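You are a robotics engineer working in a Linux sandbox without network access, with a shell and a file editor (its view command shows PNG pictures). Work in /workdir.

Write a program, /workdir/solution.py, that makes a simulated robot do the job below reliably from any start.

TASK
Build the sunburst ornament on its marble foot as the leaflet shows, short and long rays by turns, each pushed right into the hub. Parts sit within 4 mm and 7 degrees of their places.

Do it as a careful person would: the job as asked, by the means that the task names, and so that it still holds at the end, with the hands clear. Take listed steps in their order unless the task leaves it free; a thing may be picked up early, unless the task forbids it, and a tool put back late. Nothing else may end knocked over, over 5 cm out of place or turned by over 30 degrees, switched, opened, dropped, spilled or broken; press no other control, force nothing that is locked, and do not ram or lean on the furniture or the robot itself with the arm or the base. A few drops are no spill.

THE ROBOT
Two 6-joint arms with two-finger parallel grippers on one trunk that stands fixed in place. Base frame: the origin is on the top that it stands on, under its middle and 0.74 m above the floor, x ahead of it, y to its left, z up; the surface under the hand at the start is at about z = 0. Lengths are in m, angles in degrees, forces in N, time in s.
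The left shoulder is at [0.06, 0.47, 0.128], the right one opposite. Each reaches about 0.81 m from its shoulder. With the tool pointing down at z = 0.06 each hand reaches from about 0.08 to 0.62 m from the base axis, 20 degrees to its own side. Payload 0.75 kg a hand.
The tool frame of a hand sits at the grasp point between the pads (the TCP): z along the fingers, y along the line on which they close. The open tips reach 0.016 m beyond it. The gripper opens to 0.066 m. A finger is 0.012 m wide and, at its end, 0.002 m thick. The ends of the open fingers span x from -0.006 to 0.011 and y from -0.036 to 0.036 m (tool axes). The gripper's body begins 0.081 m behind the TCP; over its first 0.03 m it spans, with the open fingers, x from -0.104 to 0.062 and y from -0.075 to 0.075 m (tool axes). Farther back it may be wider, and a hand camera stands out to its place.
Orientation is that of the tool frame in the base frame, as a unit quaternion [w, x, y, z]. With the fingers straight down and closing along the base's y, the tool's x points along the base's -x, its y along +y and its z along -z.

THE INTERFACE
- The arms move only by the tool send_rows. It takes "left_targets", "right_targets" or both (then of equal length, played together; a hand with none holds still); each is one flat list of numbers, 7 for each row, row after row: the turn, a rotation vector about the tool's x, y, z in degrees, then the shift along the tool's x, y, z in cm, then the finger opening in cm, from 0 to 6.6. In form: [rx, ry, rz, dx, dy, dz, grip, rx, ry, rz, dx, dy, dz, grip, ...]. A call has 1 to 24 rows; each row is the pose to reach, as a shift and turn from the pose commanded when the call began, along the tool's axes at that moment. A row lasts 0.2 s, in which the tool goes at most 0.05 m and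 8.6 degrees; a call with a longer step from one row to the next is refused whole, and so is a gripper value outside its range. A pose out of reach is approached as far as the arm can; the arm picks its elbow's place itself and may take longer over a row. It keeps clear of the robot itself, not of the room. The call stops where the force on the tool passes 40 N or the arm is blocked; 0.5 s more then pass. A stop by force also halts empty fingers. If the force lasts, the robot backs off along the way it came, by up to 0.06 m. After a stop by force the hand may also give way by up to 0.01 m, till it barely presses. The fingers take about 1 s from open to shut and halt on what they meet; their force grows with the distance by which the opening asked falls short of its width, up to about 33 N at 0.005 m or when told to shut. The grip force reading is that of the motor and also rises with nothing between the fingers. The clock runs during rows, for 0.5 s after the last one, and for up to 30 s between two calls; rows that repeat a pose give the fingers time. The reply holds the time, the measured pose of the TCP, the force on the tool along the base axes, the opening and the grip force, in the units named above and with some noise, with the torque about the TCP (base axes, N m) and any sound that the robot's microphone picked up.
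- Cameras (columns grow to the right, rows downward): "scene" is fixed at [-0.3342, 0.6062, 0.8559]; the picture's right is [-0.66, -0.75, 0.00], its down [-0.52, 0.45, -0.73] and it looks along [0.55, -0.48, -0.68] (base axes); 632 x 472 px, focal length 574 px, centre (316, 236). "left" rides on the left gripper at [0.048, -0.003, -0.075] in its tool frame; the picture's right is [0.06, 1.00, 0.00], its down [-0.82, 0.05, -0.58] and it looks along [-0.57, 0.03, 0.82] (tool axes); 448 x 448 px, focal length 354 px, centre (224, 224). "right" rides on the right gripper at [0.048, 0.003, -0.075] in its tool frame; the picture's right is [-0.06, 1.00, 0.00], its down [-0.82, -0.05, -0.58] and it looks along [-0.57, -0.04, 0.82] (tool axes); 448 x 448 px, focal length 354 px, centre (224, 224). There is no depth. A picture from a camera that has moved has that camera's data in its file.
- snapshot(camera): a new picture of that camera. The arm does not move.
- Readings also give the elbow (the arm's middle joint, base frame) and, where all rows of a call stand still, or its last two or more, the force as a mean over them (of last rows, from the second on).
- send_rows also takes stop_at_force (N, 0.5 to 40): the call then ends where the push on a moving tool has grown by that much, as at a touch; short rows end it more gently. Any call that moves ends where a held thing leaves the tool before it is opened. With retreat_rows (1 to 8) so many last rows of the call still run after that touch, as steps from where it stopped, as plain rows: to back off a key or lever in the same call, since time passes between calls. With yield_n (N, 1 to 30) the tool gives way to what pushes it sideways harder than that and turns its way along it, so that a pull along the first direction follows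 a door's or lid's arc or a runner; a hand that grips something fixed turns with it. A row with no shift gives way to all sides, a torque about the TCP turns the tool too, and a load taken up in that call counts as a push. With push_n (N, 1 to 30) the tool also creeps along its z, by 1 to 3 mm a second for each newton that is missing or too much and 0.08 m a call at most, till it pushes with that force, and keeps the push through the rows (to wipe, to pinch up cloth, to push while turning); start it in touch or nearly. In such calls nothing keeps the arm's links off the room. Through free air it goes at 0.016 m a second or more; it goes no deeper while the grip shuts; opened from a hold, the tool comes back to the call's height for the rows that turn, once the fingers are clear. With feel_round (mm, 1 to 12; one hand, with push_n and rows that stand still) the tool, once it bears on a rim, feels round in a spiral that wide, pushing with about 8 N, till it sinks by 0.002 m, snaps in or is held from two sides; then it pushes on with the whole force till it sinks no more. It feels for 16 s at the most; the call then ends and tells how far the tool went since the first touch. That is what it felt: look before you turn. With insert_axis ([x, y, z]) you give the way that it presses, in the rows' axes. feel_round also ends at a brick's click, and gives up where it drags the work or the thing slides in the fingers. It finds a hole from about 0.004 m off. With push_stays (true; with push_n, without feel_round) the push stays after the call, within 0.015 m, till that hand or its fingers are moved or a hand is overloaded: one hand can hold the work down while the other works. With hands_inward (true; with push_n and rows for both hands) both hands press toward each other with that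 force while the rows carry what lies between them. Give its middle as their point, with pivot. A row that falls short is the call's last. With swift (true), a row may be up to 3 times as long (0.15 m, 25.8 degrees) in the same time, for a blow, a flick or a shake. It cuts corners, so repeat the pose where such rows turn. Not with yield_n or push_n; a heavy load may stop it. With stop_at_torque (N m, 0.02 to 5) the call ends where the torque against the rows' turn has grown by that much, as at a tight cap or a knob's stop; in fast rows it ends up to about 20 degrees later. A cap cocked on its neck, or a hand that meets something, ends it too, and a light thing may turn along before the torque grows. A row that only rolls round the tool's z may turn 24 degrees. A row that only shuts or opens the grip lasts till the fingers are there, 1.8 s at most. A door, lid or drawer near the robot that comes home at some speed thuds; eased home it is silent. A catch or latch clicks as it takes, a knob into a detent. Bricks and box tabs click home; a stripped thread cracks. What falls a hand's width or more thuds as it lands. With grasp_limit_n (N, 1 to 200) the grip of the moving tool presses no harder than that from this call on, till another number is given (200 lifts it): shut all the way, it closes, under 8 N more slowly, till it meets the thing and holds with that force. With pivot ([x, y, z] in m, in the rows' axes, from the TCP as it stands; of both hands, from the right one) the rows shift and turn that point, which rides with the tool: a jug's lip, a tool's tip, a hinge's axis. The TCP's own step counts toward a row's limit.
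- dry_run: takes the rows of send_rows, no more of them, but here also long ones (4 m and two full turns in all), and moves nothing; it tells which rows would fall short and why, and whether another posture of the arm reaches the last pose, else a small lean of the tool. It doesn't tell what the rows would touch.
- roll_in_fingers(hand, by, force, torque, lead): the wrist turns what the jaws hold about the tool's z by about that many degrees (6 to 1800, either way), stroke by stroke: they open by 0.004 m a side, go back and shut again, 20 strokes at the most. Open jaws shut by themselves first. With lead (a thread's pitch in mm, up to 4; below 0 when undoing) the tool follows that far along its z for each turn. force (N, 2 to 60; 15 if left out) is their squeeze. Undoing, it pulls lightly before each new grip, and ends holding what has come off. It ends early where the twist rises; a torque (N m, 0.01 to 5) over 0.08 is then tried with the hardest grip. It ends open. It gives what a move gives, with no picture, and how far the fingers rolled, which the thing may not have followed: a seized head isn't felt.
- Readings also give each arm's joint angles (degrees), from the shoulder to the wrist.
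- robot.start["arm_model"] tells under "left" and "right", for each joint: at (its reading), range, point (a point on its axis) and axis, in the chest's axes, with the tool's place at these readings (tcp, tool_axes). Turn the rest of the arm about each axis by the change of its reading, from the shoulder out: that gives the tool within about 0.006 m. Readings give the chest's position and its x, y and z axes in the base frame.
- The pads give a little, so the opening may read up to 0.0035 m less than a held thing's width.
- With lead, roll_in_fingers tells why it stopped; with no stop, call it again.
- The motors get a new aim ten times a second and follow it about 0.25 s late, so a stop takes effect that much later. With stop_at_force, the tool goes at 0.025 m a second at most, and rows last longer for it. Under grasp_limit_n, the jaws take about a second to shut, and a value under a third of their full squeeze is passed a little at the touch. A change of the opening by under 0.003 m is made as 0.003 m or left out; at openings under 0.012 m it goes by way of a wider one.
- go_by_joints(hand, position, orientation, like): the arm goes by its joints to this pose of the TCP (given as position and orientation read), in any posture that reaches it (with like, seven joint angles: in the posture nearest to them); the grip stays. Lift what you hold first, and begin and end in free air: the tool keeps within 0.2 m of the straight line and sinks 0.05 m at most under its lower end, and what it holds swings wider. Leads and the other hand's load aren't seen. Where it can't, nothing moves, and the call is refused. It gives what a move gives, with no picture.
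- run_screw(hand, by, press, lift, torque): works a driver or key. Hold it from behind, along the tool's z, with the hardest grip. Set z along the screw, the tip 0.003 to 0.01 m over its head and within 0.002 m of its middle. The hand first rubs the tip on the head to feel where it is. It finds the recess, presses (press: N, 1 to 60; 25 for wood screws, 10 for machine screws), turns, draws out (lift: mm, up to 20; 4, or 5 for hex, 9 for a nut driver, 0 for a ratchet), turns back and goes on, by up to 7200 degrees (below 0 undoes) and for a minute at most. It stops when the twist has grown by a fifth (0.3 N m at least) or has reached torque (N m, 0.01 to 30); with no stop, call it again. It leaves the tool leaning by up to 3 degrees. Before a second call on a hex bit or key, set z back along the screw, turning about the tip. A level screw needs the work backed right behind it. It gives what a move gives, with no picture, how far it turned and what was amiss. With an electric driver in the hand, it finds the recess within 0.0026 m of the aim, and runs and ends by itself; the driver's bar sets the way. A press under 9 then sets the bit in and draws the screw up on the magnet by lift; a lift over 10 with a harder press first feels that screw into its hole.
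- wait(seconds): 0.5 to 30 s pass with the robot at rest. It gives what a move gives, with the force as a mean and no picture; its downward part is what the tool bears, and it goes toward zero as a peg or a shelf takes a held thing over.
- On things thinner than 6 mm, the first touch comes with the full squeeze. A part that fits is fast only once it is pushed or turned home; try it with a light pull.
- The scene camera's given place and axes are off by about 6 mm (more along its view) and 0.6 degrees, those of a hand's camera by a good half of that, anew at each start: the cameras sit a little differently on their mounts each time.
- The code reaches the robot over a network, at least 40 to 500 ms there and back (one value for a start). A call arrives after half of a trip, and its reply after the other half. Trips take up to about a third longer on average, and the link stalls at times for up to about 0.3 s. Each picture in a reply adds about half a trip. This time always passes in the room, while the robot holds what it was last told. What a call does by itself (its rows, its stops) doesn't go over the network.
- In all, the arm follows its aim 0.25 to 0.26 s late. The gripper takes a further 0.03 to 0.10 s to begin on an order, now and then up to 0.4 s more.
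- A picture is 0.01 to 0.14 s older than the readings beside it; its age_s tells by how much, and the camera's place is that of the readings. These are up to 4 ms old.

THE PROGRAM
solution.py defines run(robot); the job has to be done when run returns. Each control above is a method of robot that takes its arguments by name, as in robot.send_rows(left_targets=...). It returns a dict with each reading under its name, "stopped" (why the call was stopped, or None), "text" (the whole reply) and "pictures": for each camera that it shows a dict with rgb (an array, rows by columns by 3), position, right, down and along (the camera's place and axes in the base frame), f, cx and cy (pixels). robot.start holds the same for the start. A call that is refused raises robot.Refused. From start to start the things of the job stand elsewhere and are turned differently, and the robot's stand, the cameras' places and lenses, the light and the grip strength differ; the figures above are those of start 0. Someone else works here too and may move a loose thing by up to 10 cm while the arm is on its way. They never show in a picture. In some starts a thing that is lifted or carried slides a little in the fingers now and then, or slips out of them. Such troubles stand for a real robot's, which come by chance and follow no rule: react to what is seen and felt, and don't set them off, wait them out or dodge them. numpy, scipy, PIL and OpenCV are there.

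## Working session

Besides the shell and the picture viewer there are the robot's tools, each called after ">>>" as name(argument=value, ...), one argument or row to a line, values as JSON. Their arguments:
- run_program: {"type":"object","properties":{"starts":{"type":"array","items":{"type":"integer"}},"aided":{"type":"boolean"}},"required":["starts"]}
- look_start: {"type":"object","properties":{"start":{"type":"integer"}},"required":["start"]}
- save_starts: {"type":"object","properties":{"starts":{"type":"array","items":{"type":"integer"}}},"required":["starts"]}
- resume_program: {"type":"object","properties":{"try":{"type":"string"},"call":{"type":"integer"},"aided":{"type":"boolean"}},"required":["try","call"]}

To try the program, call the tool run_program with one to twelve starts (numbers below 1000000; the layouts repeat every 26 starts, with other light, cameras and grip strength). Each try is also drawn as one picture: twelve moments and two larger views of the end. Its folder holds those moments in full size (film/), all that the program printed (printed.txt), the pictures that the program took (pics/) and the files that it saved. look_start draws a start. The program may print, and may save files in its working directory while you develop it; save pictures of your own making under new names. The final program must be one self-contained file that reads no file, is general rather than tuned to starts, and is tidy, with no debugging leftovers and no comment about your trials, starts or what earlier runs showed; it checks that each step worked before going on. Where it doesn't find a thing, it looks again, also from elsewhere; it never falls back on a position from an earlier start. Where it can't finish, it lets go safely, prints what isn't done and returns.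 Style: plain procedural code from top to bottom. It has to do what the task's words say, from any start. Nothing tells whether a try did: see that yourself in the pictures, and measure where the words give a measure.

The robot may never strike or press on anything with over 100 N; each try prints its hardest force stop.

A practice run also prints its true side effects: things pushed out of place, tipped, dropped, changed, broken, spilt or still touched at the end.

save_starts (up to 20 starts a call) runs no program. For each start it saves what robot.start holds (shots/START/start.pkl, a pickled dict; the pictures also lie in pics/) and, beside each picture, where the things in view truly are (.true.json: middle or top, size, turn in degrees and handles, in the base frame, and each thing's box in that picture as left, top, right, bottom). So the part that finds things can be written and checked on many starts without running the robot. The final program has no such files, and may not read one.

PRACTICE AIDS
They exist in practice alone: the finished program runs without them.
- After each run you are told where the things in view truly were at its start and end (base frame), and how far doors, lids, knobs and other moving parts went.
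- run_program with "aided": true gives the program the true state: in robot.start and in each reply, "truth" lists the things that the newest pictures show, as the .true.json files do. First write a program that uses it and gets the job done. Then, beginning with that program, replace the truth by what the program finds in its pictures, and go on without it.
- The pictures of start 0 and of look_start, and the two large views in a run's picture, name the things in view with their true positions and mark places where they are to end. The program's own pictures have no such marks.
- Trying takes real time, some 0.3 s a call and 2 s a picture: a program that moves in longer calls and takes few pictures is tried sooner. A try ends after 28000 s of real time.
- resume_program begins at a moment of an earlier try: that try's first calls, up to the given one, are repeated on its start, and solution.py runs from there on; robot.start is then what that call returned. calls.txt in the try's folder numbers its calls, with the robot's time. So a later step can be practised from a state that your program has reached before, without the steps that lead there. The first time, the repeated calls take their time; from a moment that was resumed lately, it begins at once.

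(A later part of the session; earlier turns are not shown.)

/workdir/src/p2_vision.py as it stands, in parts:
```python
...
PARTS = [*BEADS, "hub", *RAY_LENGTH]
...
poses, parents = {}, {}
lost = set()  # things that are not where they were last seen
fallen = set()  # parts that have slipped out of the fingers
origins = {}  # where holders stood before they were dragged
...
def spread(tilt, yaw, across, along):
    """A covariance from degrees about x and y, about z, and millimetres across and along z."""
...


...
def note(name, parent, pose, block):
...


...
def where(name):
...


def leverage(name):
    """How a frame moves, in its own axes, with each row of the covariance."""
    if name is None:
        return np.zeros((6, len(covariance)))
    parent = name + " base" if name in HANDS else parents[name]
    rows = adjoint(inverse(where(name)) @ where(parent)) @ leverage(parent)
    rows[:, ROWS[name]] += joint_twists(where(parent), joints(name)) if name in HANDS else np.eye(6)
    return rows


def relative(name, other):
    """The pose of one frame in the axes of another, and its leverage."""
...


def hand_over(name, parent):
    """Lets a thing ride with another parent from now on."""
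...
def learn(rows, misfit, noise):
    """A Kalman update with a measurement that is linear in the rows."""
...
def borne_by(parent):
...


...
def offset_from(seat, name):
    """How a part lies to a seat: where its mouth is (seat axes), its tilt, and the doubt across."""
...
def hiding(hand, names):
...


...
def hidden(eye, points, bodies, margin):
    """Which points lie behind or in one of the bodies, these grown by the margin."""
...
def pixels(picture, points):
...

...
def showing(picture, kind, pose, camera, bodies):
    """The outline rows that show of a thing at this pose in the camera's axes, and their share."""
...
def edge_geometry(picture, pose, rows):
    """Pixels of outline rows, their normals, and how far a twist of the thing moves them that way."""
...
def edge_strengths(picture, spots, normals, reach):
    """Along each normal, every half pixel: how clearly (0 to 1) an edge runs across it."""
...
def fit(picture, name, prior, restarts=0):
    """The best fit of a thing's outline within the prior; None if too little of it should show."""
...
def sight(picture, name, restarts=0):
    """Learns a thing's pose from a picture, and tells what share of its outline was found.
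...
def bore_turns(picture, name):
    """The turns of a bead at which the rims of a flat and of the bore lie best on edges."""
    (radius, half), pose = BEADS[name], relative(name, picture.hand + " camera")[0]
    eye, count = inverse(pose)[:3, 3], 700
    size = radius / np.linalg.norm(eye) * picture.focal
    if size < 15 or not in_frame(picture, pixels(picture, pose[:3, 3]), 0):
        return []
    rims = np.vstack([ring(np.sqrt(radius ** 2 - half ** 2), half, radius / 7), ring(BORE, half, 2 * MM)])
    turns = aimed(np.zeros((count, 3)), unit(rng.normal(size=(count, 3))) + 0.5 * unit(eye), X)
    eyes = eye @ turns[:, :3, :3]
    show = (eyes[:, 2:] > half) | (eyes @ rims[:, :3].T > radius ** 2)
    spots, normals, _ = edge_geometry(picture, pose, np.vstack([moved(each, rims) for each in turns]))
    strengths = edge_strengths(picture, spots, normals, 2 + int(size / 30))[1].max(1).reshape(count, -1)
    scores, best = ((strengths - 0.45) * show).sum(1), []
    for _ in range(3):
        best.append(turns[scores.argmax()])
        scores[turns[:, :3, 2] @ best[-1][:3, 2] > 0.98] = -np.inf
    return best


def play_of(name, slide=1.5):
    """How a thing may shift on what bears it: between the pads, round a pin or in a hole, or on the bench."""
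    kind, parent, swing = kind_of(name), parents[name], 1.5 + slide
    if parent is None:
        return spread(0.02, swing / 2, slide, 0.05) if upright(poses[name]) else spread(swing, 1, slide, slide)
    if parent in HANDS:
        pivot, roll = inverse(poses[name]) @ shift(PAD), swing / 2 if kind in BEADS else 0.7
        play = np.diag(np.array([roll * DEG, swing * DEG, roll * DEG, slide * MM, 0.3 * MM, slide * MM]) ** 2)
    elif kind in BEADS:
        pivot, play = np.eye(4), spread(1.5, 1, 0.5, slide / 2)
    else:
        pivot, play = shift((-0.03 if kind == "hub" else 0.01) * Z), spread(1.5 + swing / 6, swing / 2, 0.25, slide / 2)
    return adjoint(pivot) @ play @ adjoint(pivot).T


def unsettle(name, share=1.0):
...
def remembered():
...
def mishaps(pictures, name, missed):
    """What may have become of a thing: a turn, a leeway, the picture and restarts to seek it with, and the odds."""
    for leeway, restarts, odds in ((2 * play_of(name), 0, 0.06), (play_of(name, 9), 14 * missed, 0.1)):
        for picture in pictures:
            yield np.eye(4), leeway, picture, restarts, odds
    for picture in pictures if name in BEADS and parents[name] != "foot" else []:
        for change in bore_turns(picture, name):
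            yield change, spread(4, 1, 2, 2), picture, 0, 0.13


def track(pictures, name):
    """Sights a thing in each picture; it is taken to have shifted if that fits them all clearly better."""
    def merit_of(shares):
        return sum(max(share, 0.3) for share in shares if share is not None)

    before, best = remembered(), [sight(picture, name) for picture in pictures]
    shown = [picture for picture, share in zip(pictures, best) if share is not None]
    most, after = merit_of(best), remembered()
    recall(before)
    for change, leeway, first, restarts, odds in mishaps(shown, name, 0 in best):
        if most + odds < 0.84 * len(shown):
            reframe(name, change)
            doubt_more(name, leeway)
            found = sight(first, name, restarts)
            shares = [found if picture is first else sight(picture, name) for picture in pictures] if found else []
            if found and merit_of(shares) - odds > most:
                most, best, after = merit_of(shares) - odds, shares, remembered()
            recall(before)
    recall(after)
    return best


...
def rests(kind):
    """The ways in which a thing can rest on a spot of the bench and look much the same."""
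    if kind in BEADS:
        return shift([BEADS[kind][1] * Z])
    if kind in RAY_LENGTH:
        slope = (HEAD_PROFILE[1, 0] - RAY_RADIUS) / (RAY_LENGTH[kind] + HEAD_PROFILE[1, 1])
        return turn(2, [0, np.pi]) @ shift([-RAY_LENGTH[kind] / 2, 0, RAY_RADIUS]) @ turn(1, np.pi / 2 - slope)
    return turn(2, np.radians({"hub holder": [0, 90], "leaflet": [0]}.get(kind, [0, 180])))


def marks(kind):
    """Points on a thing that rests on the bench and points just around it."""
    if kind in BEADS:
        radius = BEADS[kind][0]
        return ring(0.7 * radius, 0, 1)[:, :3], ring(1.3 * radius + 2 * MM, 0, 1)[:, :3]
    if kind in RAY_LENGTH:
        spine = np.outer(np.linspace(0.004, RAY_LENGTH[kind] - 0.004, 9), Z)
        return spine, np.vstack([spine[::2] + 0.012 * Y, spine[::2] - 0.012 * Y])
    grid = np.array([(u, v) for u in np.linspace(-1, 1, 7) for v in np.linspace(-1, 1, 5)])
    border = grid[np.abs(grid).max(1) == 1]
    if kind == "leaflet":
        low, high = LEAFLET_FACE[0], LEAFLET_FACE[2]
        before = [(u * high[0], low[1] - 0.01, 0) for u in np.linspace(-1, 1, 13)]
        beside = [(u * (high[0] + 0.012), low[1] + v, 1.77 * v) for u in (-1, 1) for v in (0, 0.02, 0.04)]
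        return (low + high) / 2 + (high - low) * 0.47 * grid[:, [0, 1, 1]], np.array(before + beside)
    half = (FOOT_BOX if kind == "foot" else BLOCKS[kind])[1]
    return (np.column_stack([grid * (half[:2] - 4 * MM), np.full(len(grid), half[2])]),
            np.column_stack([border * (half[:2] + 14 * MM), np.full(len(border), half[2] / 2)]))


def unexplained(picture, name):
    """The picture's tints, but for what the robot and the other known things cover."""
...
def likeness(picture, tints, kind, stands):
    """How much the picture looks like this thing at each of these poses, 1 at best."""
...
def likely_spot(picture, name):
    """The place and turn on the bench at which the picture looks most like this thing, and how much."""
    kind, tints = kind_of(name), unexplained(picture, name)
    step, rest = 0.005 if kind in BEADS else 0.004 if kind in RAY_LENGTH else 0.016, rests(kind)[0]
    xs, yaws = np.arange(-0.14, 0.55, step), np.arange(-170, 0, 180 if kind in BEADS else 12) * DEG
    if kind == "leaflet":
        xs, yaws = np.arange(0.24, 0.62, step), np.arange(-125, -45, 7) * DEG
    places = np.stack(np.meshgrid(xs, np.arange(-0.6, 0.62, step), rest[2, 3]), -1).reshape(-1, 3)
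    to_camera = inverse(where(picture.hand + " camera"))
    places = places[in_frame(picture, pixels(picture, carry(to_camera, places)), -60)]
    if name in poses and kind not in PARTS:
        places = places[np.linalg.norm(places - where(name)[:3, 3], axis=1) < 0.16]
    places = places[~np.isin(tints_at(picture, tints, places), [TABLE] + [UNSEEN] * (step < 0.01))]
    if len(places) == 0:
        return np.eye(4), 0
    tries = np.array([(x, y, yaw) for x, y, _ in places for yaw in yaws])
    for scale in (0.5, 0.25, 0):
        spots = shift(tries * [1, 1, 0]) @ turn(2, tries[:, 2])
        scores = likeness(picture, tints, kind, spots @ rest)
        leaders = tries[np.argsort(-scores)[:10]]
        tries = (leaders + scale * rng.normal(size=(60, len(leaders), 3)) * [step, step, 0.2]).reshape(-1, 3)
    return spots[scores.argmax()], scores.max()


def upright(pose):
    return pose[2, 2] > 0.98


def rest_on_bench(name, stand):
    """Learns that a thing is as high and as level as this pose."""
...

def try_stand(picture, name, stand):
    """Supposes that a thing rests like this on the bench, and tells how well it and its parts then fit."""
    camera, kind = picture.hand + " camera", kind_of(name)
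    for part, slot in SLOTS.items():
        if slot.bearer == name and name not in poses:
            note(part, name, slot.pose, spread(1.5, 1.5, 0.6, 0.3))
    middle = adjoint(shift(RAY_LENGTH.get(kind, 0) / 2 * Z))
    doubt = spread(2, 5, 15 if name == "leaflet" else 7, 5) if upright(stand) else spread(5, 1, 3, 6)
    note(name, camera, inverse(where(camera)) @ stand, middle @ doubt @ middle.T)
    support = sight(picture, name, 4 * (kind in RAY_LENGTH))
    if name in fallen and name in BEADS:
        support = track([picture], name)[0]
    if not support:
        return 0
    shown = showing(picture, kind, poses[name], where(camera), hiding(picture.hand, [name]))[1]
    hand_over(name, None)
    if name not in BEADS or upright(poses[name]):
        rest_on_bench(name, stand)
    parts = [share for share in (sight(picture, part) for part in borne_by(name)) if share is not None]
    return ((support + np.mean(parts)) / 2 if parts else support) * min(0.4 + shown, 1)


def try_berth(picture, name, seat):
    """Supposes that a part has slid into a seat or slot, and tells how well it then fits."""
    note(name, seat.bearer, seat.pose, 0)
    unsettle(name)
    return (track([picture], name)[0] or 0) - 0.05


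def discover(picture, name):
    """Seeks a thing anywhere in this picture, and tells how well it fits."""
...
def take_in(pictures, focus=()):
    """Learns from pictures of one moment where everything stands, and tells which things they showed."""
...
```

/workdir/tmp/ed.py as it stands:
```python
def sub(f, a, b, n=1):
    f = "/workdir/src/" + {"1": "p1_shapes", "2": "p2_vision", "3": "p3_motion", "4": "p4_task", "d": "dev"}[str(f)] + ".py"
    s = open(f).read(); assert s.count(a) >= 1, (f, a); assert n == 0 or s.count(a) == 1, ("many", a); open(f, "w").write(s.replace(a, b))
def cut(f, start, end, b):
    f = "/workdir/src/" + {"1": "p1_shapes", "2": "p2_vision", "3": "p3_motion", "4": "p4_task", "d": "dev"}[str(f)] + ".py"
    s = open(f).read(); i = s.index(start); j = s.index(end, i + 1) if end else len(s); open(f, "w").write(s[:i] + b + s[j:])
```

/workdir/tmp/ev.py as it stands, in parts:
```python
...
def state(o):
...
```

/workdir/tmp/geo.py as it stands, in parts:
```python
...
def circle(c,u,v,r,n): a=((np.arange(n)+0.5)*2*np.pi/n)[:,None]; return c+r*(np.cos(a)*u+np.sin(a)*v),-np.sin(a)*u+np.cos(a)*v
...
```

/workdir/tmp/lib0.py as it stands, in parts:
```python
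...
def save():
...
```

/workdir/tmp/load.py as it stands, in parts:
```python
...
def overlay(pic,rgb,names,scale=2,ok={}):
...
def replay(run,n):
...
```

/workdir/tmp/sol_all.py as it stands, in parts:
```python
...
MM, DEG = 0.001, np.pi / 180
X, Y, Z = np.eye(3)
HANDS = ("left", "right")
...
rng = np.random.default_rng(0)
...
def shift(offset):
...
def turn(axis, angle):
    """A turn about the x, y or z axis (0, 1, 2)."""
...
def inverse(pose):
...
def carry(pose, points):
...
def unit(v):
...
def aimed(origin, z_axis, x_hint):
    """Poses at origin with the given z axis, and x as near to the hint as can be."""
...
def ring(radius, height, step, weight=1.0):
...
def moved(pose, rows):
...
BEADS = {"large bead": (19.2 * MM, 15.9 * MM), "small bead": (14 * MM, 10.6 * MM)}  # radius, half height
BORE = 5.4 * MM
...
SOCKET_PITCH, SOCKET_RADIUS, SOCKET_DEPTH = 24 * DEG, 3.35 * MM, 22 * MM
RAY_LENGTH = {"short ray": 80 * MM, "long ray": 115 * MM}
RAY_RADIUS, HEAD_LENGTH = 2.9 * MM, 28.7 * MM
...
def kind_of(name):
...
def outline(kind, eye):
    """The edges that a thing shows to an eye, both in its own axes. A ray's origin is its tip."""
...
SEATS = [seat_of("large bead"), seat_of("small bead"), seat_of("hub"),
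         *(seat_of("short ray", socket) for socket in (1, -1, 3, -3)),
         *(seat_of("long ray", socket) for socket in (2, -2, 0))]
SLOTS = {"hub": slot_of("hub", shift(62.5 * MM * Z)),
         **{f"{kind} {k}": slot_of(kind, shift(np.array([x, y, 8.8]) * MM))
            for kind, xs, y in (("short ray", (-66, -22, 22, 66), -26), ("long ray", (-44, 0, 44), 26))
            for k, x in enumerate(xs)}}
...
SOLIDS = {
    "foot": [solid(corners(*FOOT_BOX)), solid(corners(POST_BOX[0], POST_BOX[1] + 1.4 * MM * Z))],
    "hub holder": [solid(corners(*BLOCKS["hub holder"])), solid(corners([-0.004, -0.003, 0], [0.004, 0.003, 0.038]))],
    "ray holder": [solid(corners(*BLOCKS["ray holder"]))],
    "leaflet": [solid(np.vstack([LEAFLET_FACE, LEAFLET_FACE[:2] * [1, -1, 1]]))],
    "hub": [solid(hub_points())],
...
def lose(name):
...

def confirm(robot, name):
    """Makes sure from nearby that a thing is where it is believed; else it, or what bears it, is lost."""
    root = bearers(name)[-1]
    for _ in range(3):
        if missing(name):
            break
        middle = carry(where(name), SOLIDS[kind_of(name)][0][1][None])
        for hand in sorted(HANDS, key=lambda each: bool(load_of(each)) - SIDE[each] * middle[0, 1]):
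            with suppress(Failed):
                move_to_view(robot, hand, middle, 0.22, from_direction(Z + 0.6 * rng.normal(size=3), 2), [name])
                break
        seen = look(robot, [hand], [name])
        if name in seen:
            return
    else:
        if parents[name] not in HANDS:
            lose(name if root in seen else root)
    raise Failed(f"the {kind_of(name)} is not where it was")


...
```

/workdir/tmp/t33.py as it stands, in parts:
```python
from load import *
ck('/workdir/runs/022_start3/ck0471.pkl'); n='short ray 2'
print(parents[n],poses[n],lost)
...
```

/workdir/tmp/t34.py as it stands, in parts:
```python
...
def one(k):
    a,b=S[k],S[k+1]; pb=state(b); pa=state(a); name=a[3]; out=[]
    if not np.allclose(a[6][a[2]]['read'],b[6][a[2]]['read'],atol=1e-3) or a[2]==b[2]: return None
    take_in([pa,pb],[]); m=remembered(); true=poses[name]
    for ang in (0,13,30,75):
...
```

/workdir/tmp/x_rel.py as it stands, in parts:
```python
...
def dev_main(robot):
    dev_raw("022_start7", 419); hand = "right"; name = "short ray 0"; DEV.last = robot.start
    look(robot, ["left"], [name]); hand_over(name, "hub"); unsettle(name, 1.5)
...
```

```bash
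cd /workdir/tmp; python3 - <<'E'
from ed import *
sub(2,'''    for picture in pictures if name in BEADS and parents[name] != "foot" else []:''','''    for picture in pictures if name in BEADS and parents[name] != "foot" and (missed or name in fallen) else []:''')
cut(2,'def track','    before, best = remembered()','''def track(pictures, name):
    """Sights a thing in each picture; it is taken to have shifted if that fits them all clearly better."""
    def lengths():
        return [len(outline(kind_of(name), relative(picture.hand + " camera", name)[0][:3, 3])) for picture in pictures]

    def merit_of(shares):
        return sum(max(share - 0.25, 0.05) * now / first
                   for share, now, first in zip(shares, lengths(), at_first) if share is not None)

    at_first = lengths()
''')
sub(2,'if most + odds < 0.84 * len(shown):','if most + odds < 0.59 * len(shown):')
E
sed -i 's/^    take_in(\[pa,pb\],\[\]);/    take_in([pa,pb],[]); fallen.add(name);/' t34.py
export OMP_NUM_THREADS=1 OPENBLAS_NUM_THREADS=1; time python3 t34.py
```

```text
/019_start1 47 large [0.6  0.54] 1.6s    1   1|   1   1|   2   1|   1   1|
/019_start1 92 small [0.7  0.68] 2.1s    1   1|   1   0|   1   0|  88   1|
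019_start12 72 large [0.61 0.69] 2.0s    0   2|   1   0|  29   0|   3   1|
019_start12 126 small [ nan 0.77] 0.4s    0   0|  13   0|  30   0|  75   0|
019_start15 67 large [0.6 0.7] 1.4s    1   1|   2   1|   2   1|   2   1|
019_start15 112 small [0.48 0.53] 1.0s    5   3|   5   3|  30   3|  75   3|
019_start16 48 large [0.72 0.52] 1.6s    0   0|   2   1|  30  29|  75  66|
019_start17 66 large [0.42 0.63] 2.2s    0   0|  13   0|  30   3|  75   0|
019_start17 115 small [0.67 0.65] 1.5s    0   0|   1   1|   2   1|   1   0|
019_start21 86 large [0.56 0.75] 1.7s    1   1|   1   1|   1   1|  75   1|
019_start21 128 small [0.58 0.53] 1.6s    0   0|   2   0|  88   1|   1   1|
019_start23 86 large [0.65 0.78] 3.2s    0   0|   1   0|  83   0|  83   1|
019_start23 124 small [0.76 0.67] 1.4s    0   0|   3   0|  28   0|   4   0|
019_start24 48 large [0.67 0.45] 1.8s    0   1|   1   1|  30  72|  75  68|
019_start24 95 small [0.8  0.63] 1.9s    0   0|   1   0|   1   0|   1   0|
/019_start3 58 large [0.5  0.44] 1.9s    0   0|   7   1|   2   2|  75  75|
/019_start3 93 small [0.48 0.44] 1.5s    1   1|   3   1|   3   2|   2   3|
/019_start6 51 large [0.76 0.55] 2.5s    0   0|   1   0|   1   0|   1   1|
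/019_start6 91 small [0.55 0.59] 1.5s    1   1|   2   1|  82   1|  82   1|
/019_start7 47 large [0.7  0.59] 1.9s    0   0|   0   0|   0   0|   0   0|
/019_start7 84 small [0.75 0.65] 1.6s    0   0|   0   0|   0   0|   0   0|
/019_start9 65 large [0.53 0.66] 1.4s    1   0|   1   1|   2   1|  75   1|
/019_start9 101 small [0.62 0.64] 1.5s    0   0|   1   0|   1   0|   0   0|
/022_start0 145 large [0.86 0.66] 3.4s   21  21|  21  21|  21  21|  21  21|
/022_start0 224 small [0.72 0.75] 1.8s    0   0|   0   0|   2   0|   0   0|
/022_start2 47 large [0.49 0.7 ] 1.6s    0   2|   0   2|  69   2|   0  42|
/022_start2 106 small [0.6  0.71] 1.6s    0   0|   1   0|   0   0|   1   2|
/022_start3 46 large [0.47 0.67] 1.6s    0   0|   1   1|  26   2|  69   1|
/022_start3 135 small [0.53 0.61] 1.6s    1   1|   1   1|   1   1|   1   2|
/022_start7 70 large [0.6 0.6] 1.8s    0   1|   0   0|  30   0|  70   0|
/022_start7 279 small [0.7  0.79] 1.2s    0   0|   0   2|   0   0|   0   0|
real	3m21.177s
user	6m12.339s
sys	0m12.840s
```

```bash
cd /workdir/tmp; cat > t35.py <<'E'
from ev import *
def scores(picture,name,base,div,count=700):
    (radius, half), pose = BEADS[name], relative(name, picture.hand + " camera")[0]
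    eye = inverse(pose)[:3, 3]; size = radius / np.linalg.norm(eye) * picture.focal
    rims = np.vstack([ring(np.sqrt(radius ** 2 - half ** 2), half, radius / 7), ring(BORE, half, 2 * MM)])
    turns = aimed(np.zeros((count, 3)), unit(rng.normal(size=(count, 3))) + 0.5 * unit(eye), X)
    eyes = eye @ turns[:, :3, :3]
    show = (eyes[:, 2:] > half) | (eyes @ rims[:, :3].T > radius ** 2)
    spots, normals, _ = edge_geometry(picture, pose, np.vstack([moved(each, rims) for each in turns]))
    st = edge_strengths(picture, spots, normals, 2 + int(size / div))[1].max(1).reshape(count, -1)
    vis = ~hidden(where(picture.hand+' camera')[:3,3], carry(where(name), carry(turns, rims[:,:3]).reshape(-1,3)), hiding(picture.hand,[name]), MM).reshape(count,-1)
    out=[]
    for b,v in base:
        b=np.mean(st[show&vis])+b if b<0.2 else b
        sc=((st-b)*show*(vis if v else 1)).sum(1); err=[]
        for _ in range(3):
            t=turns[sc.argmax()]; err.append(np.degrees(np.arccos(abs(t[2,2])))); sc[turns[:,:3,2]@t[:3,2]>0.98]=-np.inf
        out.append(min(err))
    return out
B=[(0.45,0),(0.3,0),(0.3,1),(0.0,1),(0.05,1),(0.1,1),(0.05,0)]
for div in (30,18):
  R=[]
  for o in S:
    if 'bead' in o[3] and '022_start0' not in o[0]:
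        p=state(o); R.append(scores(p,o[3],B,div))
  print(div,(np.array(R)<10).mean(0).round(2))
E
time python3 t35.py
```

```text
30 [0.79 0.81 0.83 0.84 0.83 0.81 0.81]
18 [0.86 0.83 0.83 0.9  0.88 0.86 0.84]
real	0m28.912s
user	0m40.152s
sys	0m5.512s
```

```bash
cd /workdir/tmp; python3 - <<'E'
from ed import *
sub(2,'2 + int(size / 30))','2 + int(size / 18))')
sub(2,'((strengths - 0.45) * show)','((strengths - strengths[show].mean()) * show)')
E
cat > t36.py <<'E'
from load import *
ims=[]
for run,n,name in [('022_start3',419,'short ray 2'),('022_start3',422,'short ray 2'),('022_start7',423,'short ray 0'),('022_start7',427,'short ray 0'),('022_start7',430,'short ray 0'),('022_start7',438,'short ray 0')]:
    p=replay('/workdir/runs/'+run,n)
    if name not in lost: lose(name)
    spot,score=likely_spot(p,name); t=time.time(); r=discover(p,name)
    print(run,n,spot[:2,3],round(score,2),r,parents[name],carry(where(name),Z[None]*0.04)*1000,time.time()-t)
    im=overlay(p,p.rgb,[name],2,{name:r})
    for pts,c in zip(marks('short ray'),((255,0,255),(0,255,255))):
        for u,v in pixels(p,carry(inverse(where(p.hand+' camera'))@spot@rests('short ray')[0],pts)): cv2.circle(im,(int(2*u),int(2*v)),2,c,-1)
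    ims.append(cv2.resize(im,(560,560),interpolation=cv2.INTER_AREA))
Image.fromarray(np.vstack([np.hstack(ims[i:i+3]) for i in range(0,len(ims),3)])).save('m.png')
run='/workdir/runs/022_start3'
pb=replay(run,383); pa=replay(run,382); print(dev:=poses['short ray 2'][:3,3]*1000)
for i in range(3):
    replay(run,382); t=time.time(); take_in([pa,pb],['short ray 2','hub','foot']); print(poses['short ray 2'][:3,3]*1000,offset_from(SEATS[5],'short ray 2'),time.time()-t)
E
python3 t36.py
```

```text
022_start3 419 [ 0.344 -0.243] 1.0 0 None [[ 343.707 -246.193   17.818]] 0.690209150314331
022_start3 422 [ 0.168 -0.449] 0.43 0 None [[ 343.707 -246.193   17.818]] 0.32800793647766113
022_start7 423 [ 0.143 -0.211] 0.98 0.5523097468029917 None [[ 140.906 -220.04     5.126]] 1.2524118423461914
022_start7 427 [ 0.138 -0.215] 0.98 0.44700264598903056 None [[ 147.382 -200.915    5.173]] 1.7953565120697021
022_start7 430 [ 0.14  -0.212] 0.99 0.5221258636043773 None [[ 139.965 -213.198    5.286]] 1.5485968589782715
022_start7 438 [ 0.136 -0.216] 1.0 0.46298754477981335 None [[ 139.988 -213.731    5.265]] 1.5397231578826904
[-66.027  -1.712  -5.561]
[-65.492  -1.713  -6.011] (array([ 0.005, -0.001,  0.039]), np.float64(0.014360734654920248), np.float64(0.0002667385831397241)) 1.4507026672363281
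[-65.904  -1.608  -6.349] (array([ 0.006, -0.002,  0.038]), np.float64(0.02614042082121346), np.float64(0.0003729333472917242)) 1.7452771663665771
[-65.891  -1.601  -6.335] (array([ 0.006, -0.002,  0.038]), np.float64(0.025070061746329864), np.float64(0.0003705154337897385)) 1.506549596786499
```

View /workdir/tmp/m.png

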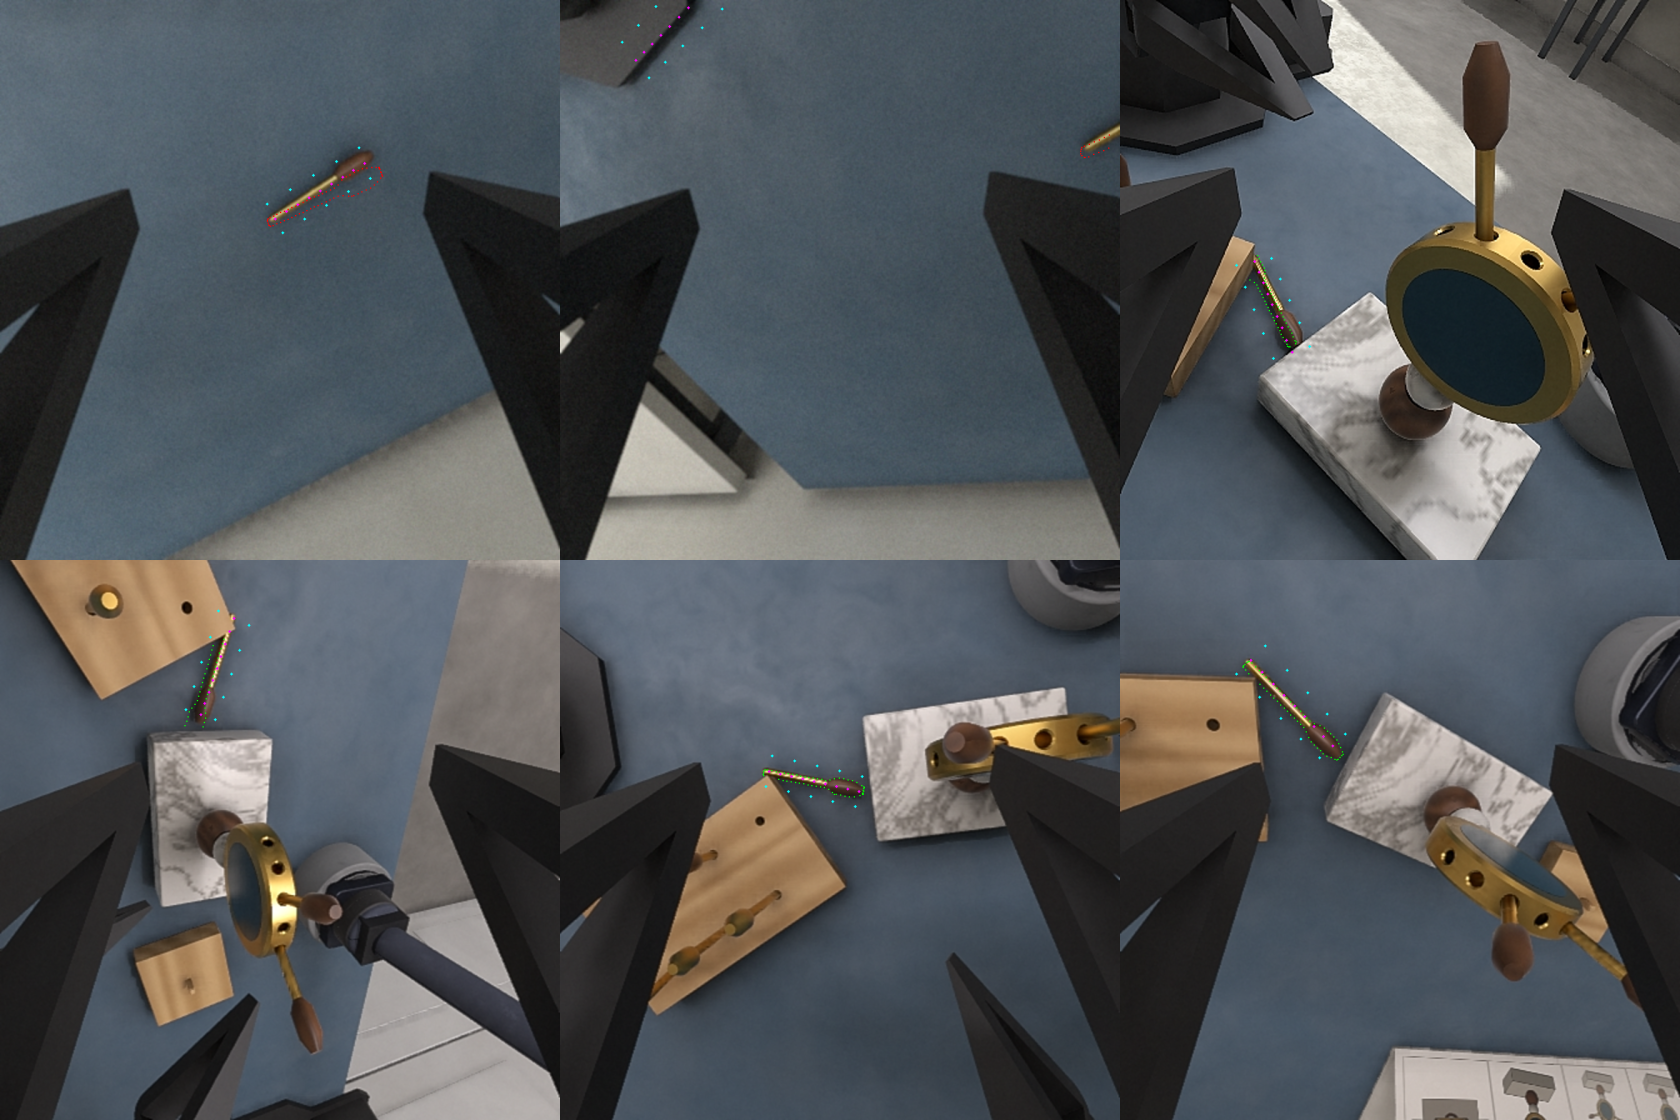

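```bash
cd /workdir/tmp; python3 - <<'E'
from ed import *
sub(2,'''        spine = np.outer(np.linspace(0.004, RAY_LENGTH[kind] - 0.004, 9), Z)
        return spine, np.vstack([spine[::2] + 0.012 * Y, spine[::2] - 0.012 * Y])
''','''        spine = np.outer(np.linspace(0.002, RAY_LENGTH[kind] - 0.002, 12), Z)
        head = np.outer(RAY_LENGTH[kind] - np.array([0.009, 0.015, 0.021]), Z)
        beside = [points + side * aside * Y for points, aside in ((spine[:7:2], 0.007), (head, 0.011)) for side in (-1, 1)]
        return np.vstack([spine, head - 0.005 * Y, head + 0.005 * Y]), np.vstack([*beside, -0.005 * Z, spine[-1] + 0.007 * Z])
''')
sub(2,'return turn(2, [0, np.pi]) @ shift([-RAY_LENGTH[kind] / 2, 0, RAY_RADIUS]) @ turn(1, np.pi / 2 - slope)','return shift([[-RAY_LENGTH[kind] / 2, 0, RAY_RADIUS]]) @ turn(1, np.pi / 2 - slope)')
sub(2,'np.arange(-170, 0, 180 if kind in BEADS else 12) * DEG','np.arange(-170, 190 * (kind in PARTS), 360 if kind in BEADS else 12) * DEG')
sub(2,'for scale in (0.5, 0.25, 0):','for scale in (0.5, 0.25, 0.12, 0):')
cut(2,'def try_stand','def try_berth','''def try_stand(picture, name, stand):
    """Supposes that a thing rests like this on the bench, and tells how well it and its parts then fit."""
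    camera, kind = picture.hand + " camera", kind_of(name)
    if kind in RAY_LENGTH:  # from afar, its shadow has clearer edges than a lying ray
        note(name, None, stand, 0)
        unsettle(name, 2)
        return likeness(picture, unexplained(picture, name), kind, stand) - 0.35
    for part, slot in SLOTS.items():
        if slot.bearer == name and name not in poses:
            note(part, name, slot.pose, spread(1.5, 1.5, 0.6, 0.3))
    note(name, camera, inverse(where(camera)) @ stand, spread(2, 5, 15 if name == "leaflet" else 7, 5))
    support = track([picture], name)[0] if name in fallen else sight(picture, name)
    if not support:
        return 0
    shown = showing(picture, kind, poses[name], where(camera), hiding(picture.hand, [name]))[1]
    hand_over(name, None)
    if name not in fallen or poses[name][2, 2] > 0.95:
        rest_on_bench(name, stand[2, 3])
    parts = [share for share in (sight(picture, part) for part in borne_by(name)) if share is not None]
    return ((support + np.mean(parts)) / 2 if parts else support) * min(0.4 + shown, 1)


''')
cut(2,'def upright','def try_stand','''def rest_on_bench(name, height):
    """Learns that a thing stands upright at this height."""
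    pose = where(name)
    rows = np.kron(np.eye(2), pose[:3, :3]) @ leverage(name)
    misfit = [*np.cross(pose[:3, 2], Z)[:2], height - pose[2, 3]]
    learn(rows[[0, 1, 5]], np.array(misfit), np.diag([0.001, 0.001, 1e-4]) ** 2)


''')
sub(2,'''        return spread(0.02, swing / 2, slide, 0.05) if upright(poses[name]) else spread(swing, 1, slide, slide)
    if parent in HANDS:''','''        pivot, play = inverse(poses[name]) @ shift(middle_of(name)), spread(0.02, swing / 2, slide, 0.05)
    elif parent in HANDS:''')
sub(2,'''def leverage(name):''','''def middle_of(name):
    return carry(where(name), SOLIDS[kind_of(name)][0][1][None])[0]


def leverage(name):''')
sub(2,'''    if parent is None:
        pivot, play = inverse''','''    if parent is None or parent.endswith("camera"):
        pivot, play = inverse''')
sub(2,'inverse(poses[name]) @ shift(middle_of(name))','inverse(where(name)) @ shift(middle_of(name))')
sub(4,'middle = carry(where(name), SOLIDS[kind_of(name)][0][1][None])','middle = middle_of(name)[None]')
sub(2,'fallen = set()  # parts that have slipped out of the fingers','fallen = set()  # beads that may have tipped over')
sub(2,'''name in BEADS and parents[name] != "foot" and (missed or name in fallen)''','''parents[name] != "foot" and (name in fallen or name in BEADS and missed)''')
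sub(4,'''    lose(name)
    fallen.add(name)
    let_go''','''    drop(name)
    let_go''')
sub(4,'''            lose(name)
            fallen.add(name)''','''            drop(name)''')
sub(4,'''def confirm(robot''','''def drop(name):
    lose(name)
    fallen.update({name} & BEADS.keys())


def confirm(robot''')
E
grep -n "upright(" ../src/*.py; sed -i 's/^run=.*$/sys.exit()/' t36.py; python3 t36.py
```

```text
022_start3 419 [ 0.342 -0.241] 1.0 0.65 None [[ 341.88  -240.753    5.312]] 0.5533215999603271
022_start3 422 [ 0.168 -0.439] 0.34 0 None [[ 343.707 -246.193   17.818]] 0.34096741676330566
022_start7 423 [ 0.139 -0.213] 0.97 0.6174185463659149 None [[ 139.115 -214.017    5.312]] 1.3556668758392334
022_start7 427 [ 0.14  -0.214] 0.99 0.6375628037229224 None [[ 139.663 -214.271    5.312]] 2.0453379154205322
022_start7 430 [ 0.139 -0.215] 0.99 0.6387323943661972 None [[ 139.235 -214.831    5.312]] 1.6419110298156738
022_start7 438 [ 0.138 -0.214] 1.0 0.65 None [[ 137.935 -213.581    5.312]] 1.5121371746063232
```

View /workdir/tmp/m.png

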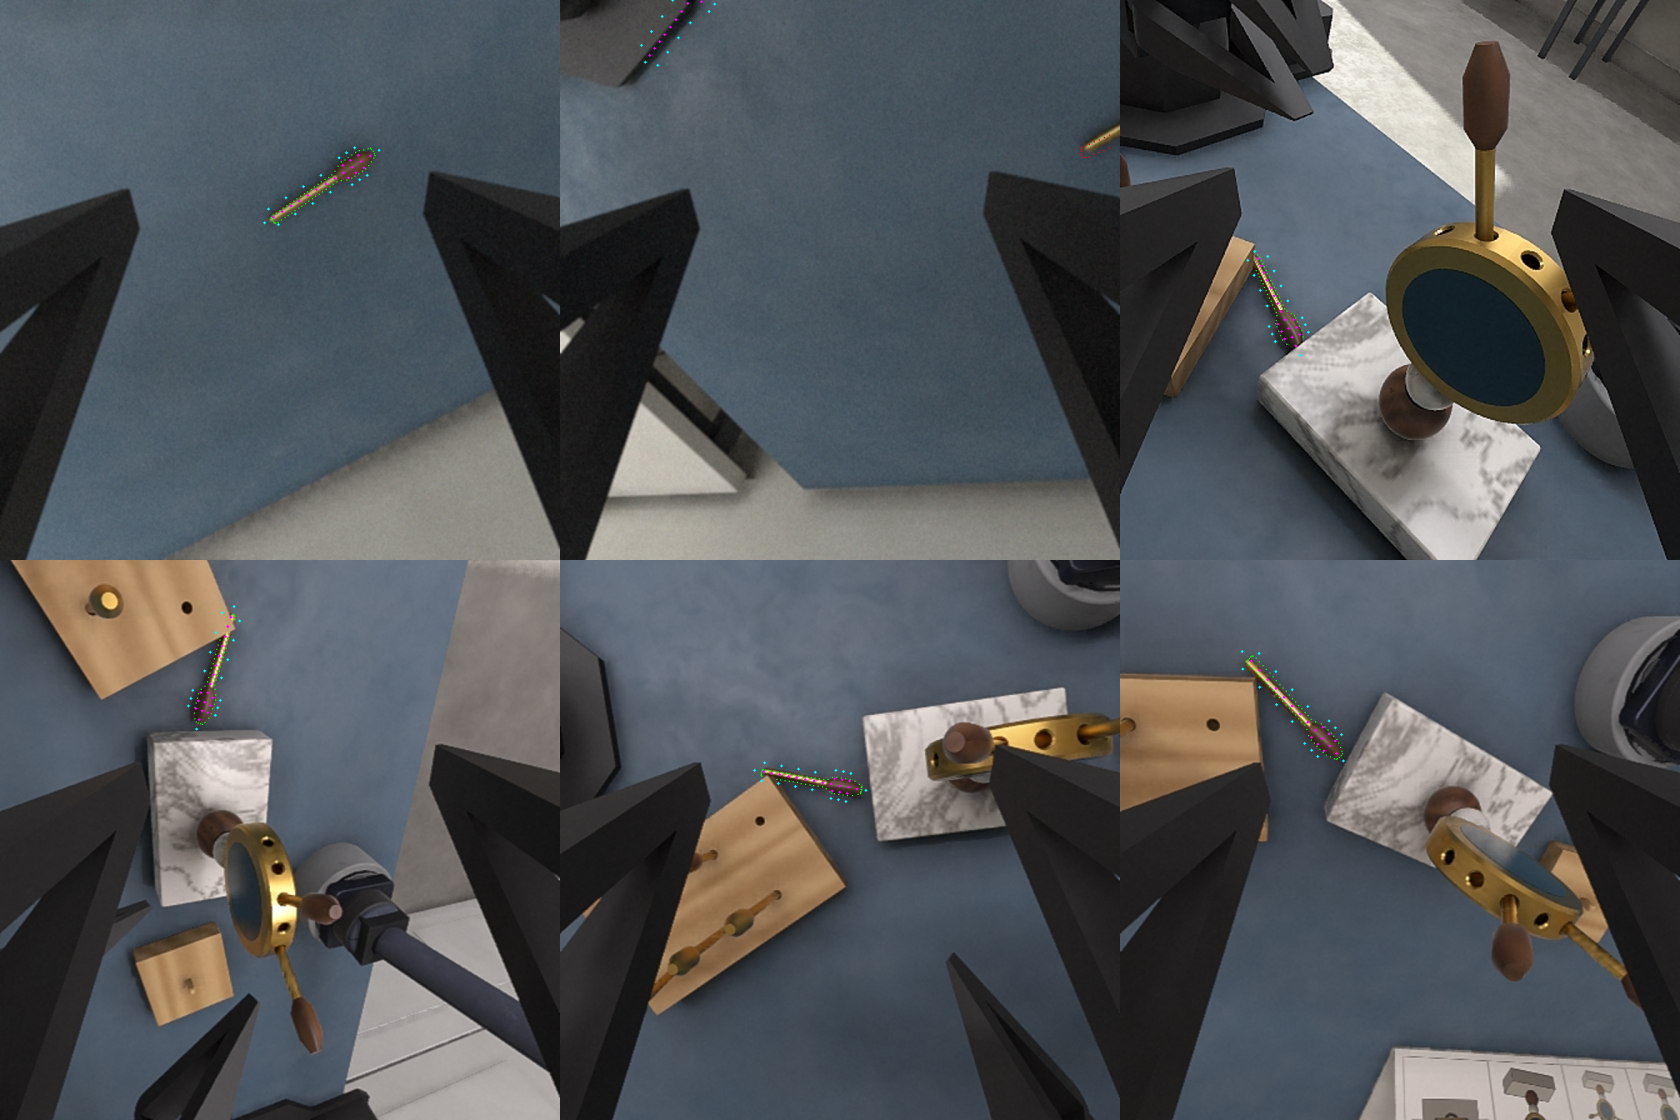

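```bash
cd /workdir; wc -l src/*; cat build.sh
```

```text
   154 src/dev.py
   399 src/p1_shapes.py
   622 src/p2_vision.py
   377 src/p3_motion.py
   656 src/p4_task.py
  2208 total
#!/bin/bash
# build.sh [final | extra.py]
cd /workdir
cat src/p*.py > solution.py
if [ "$1" != final ]; then cat src/dev.py $1 >> solution.py; fi
python3 -m py_compile solution.py && wc -l solution.py
```

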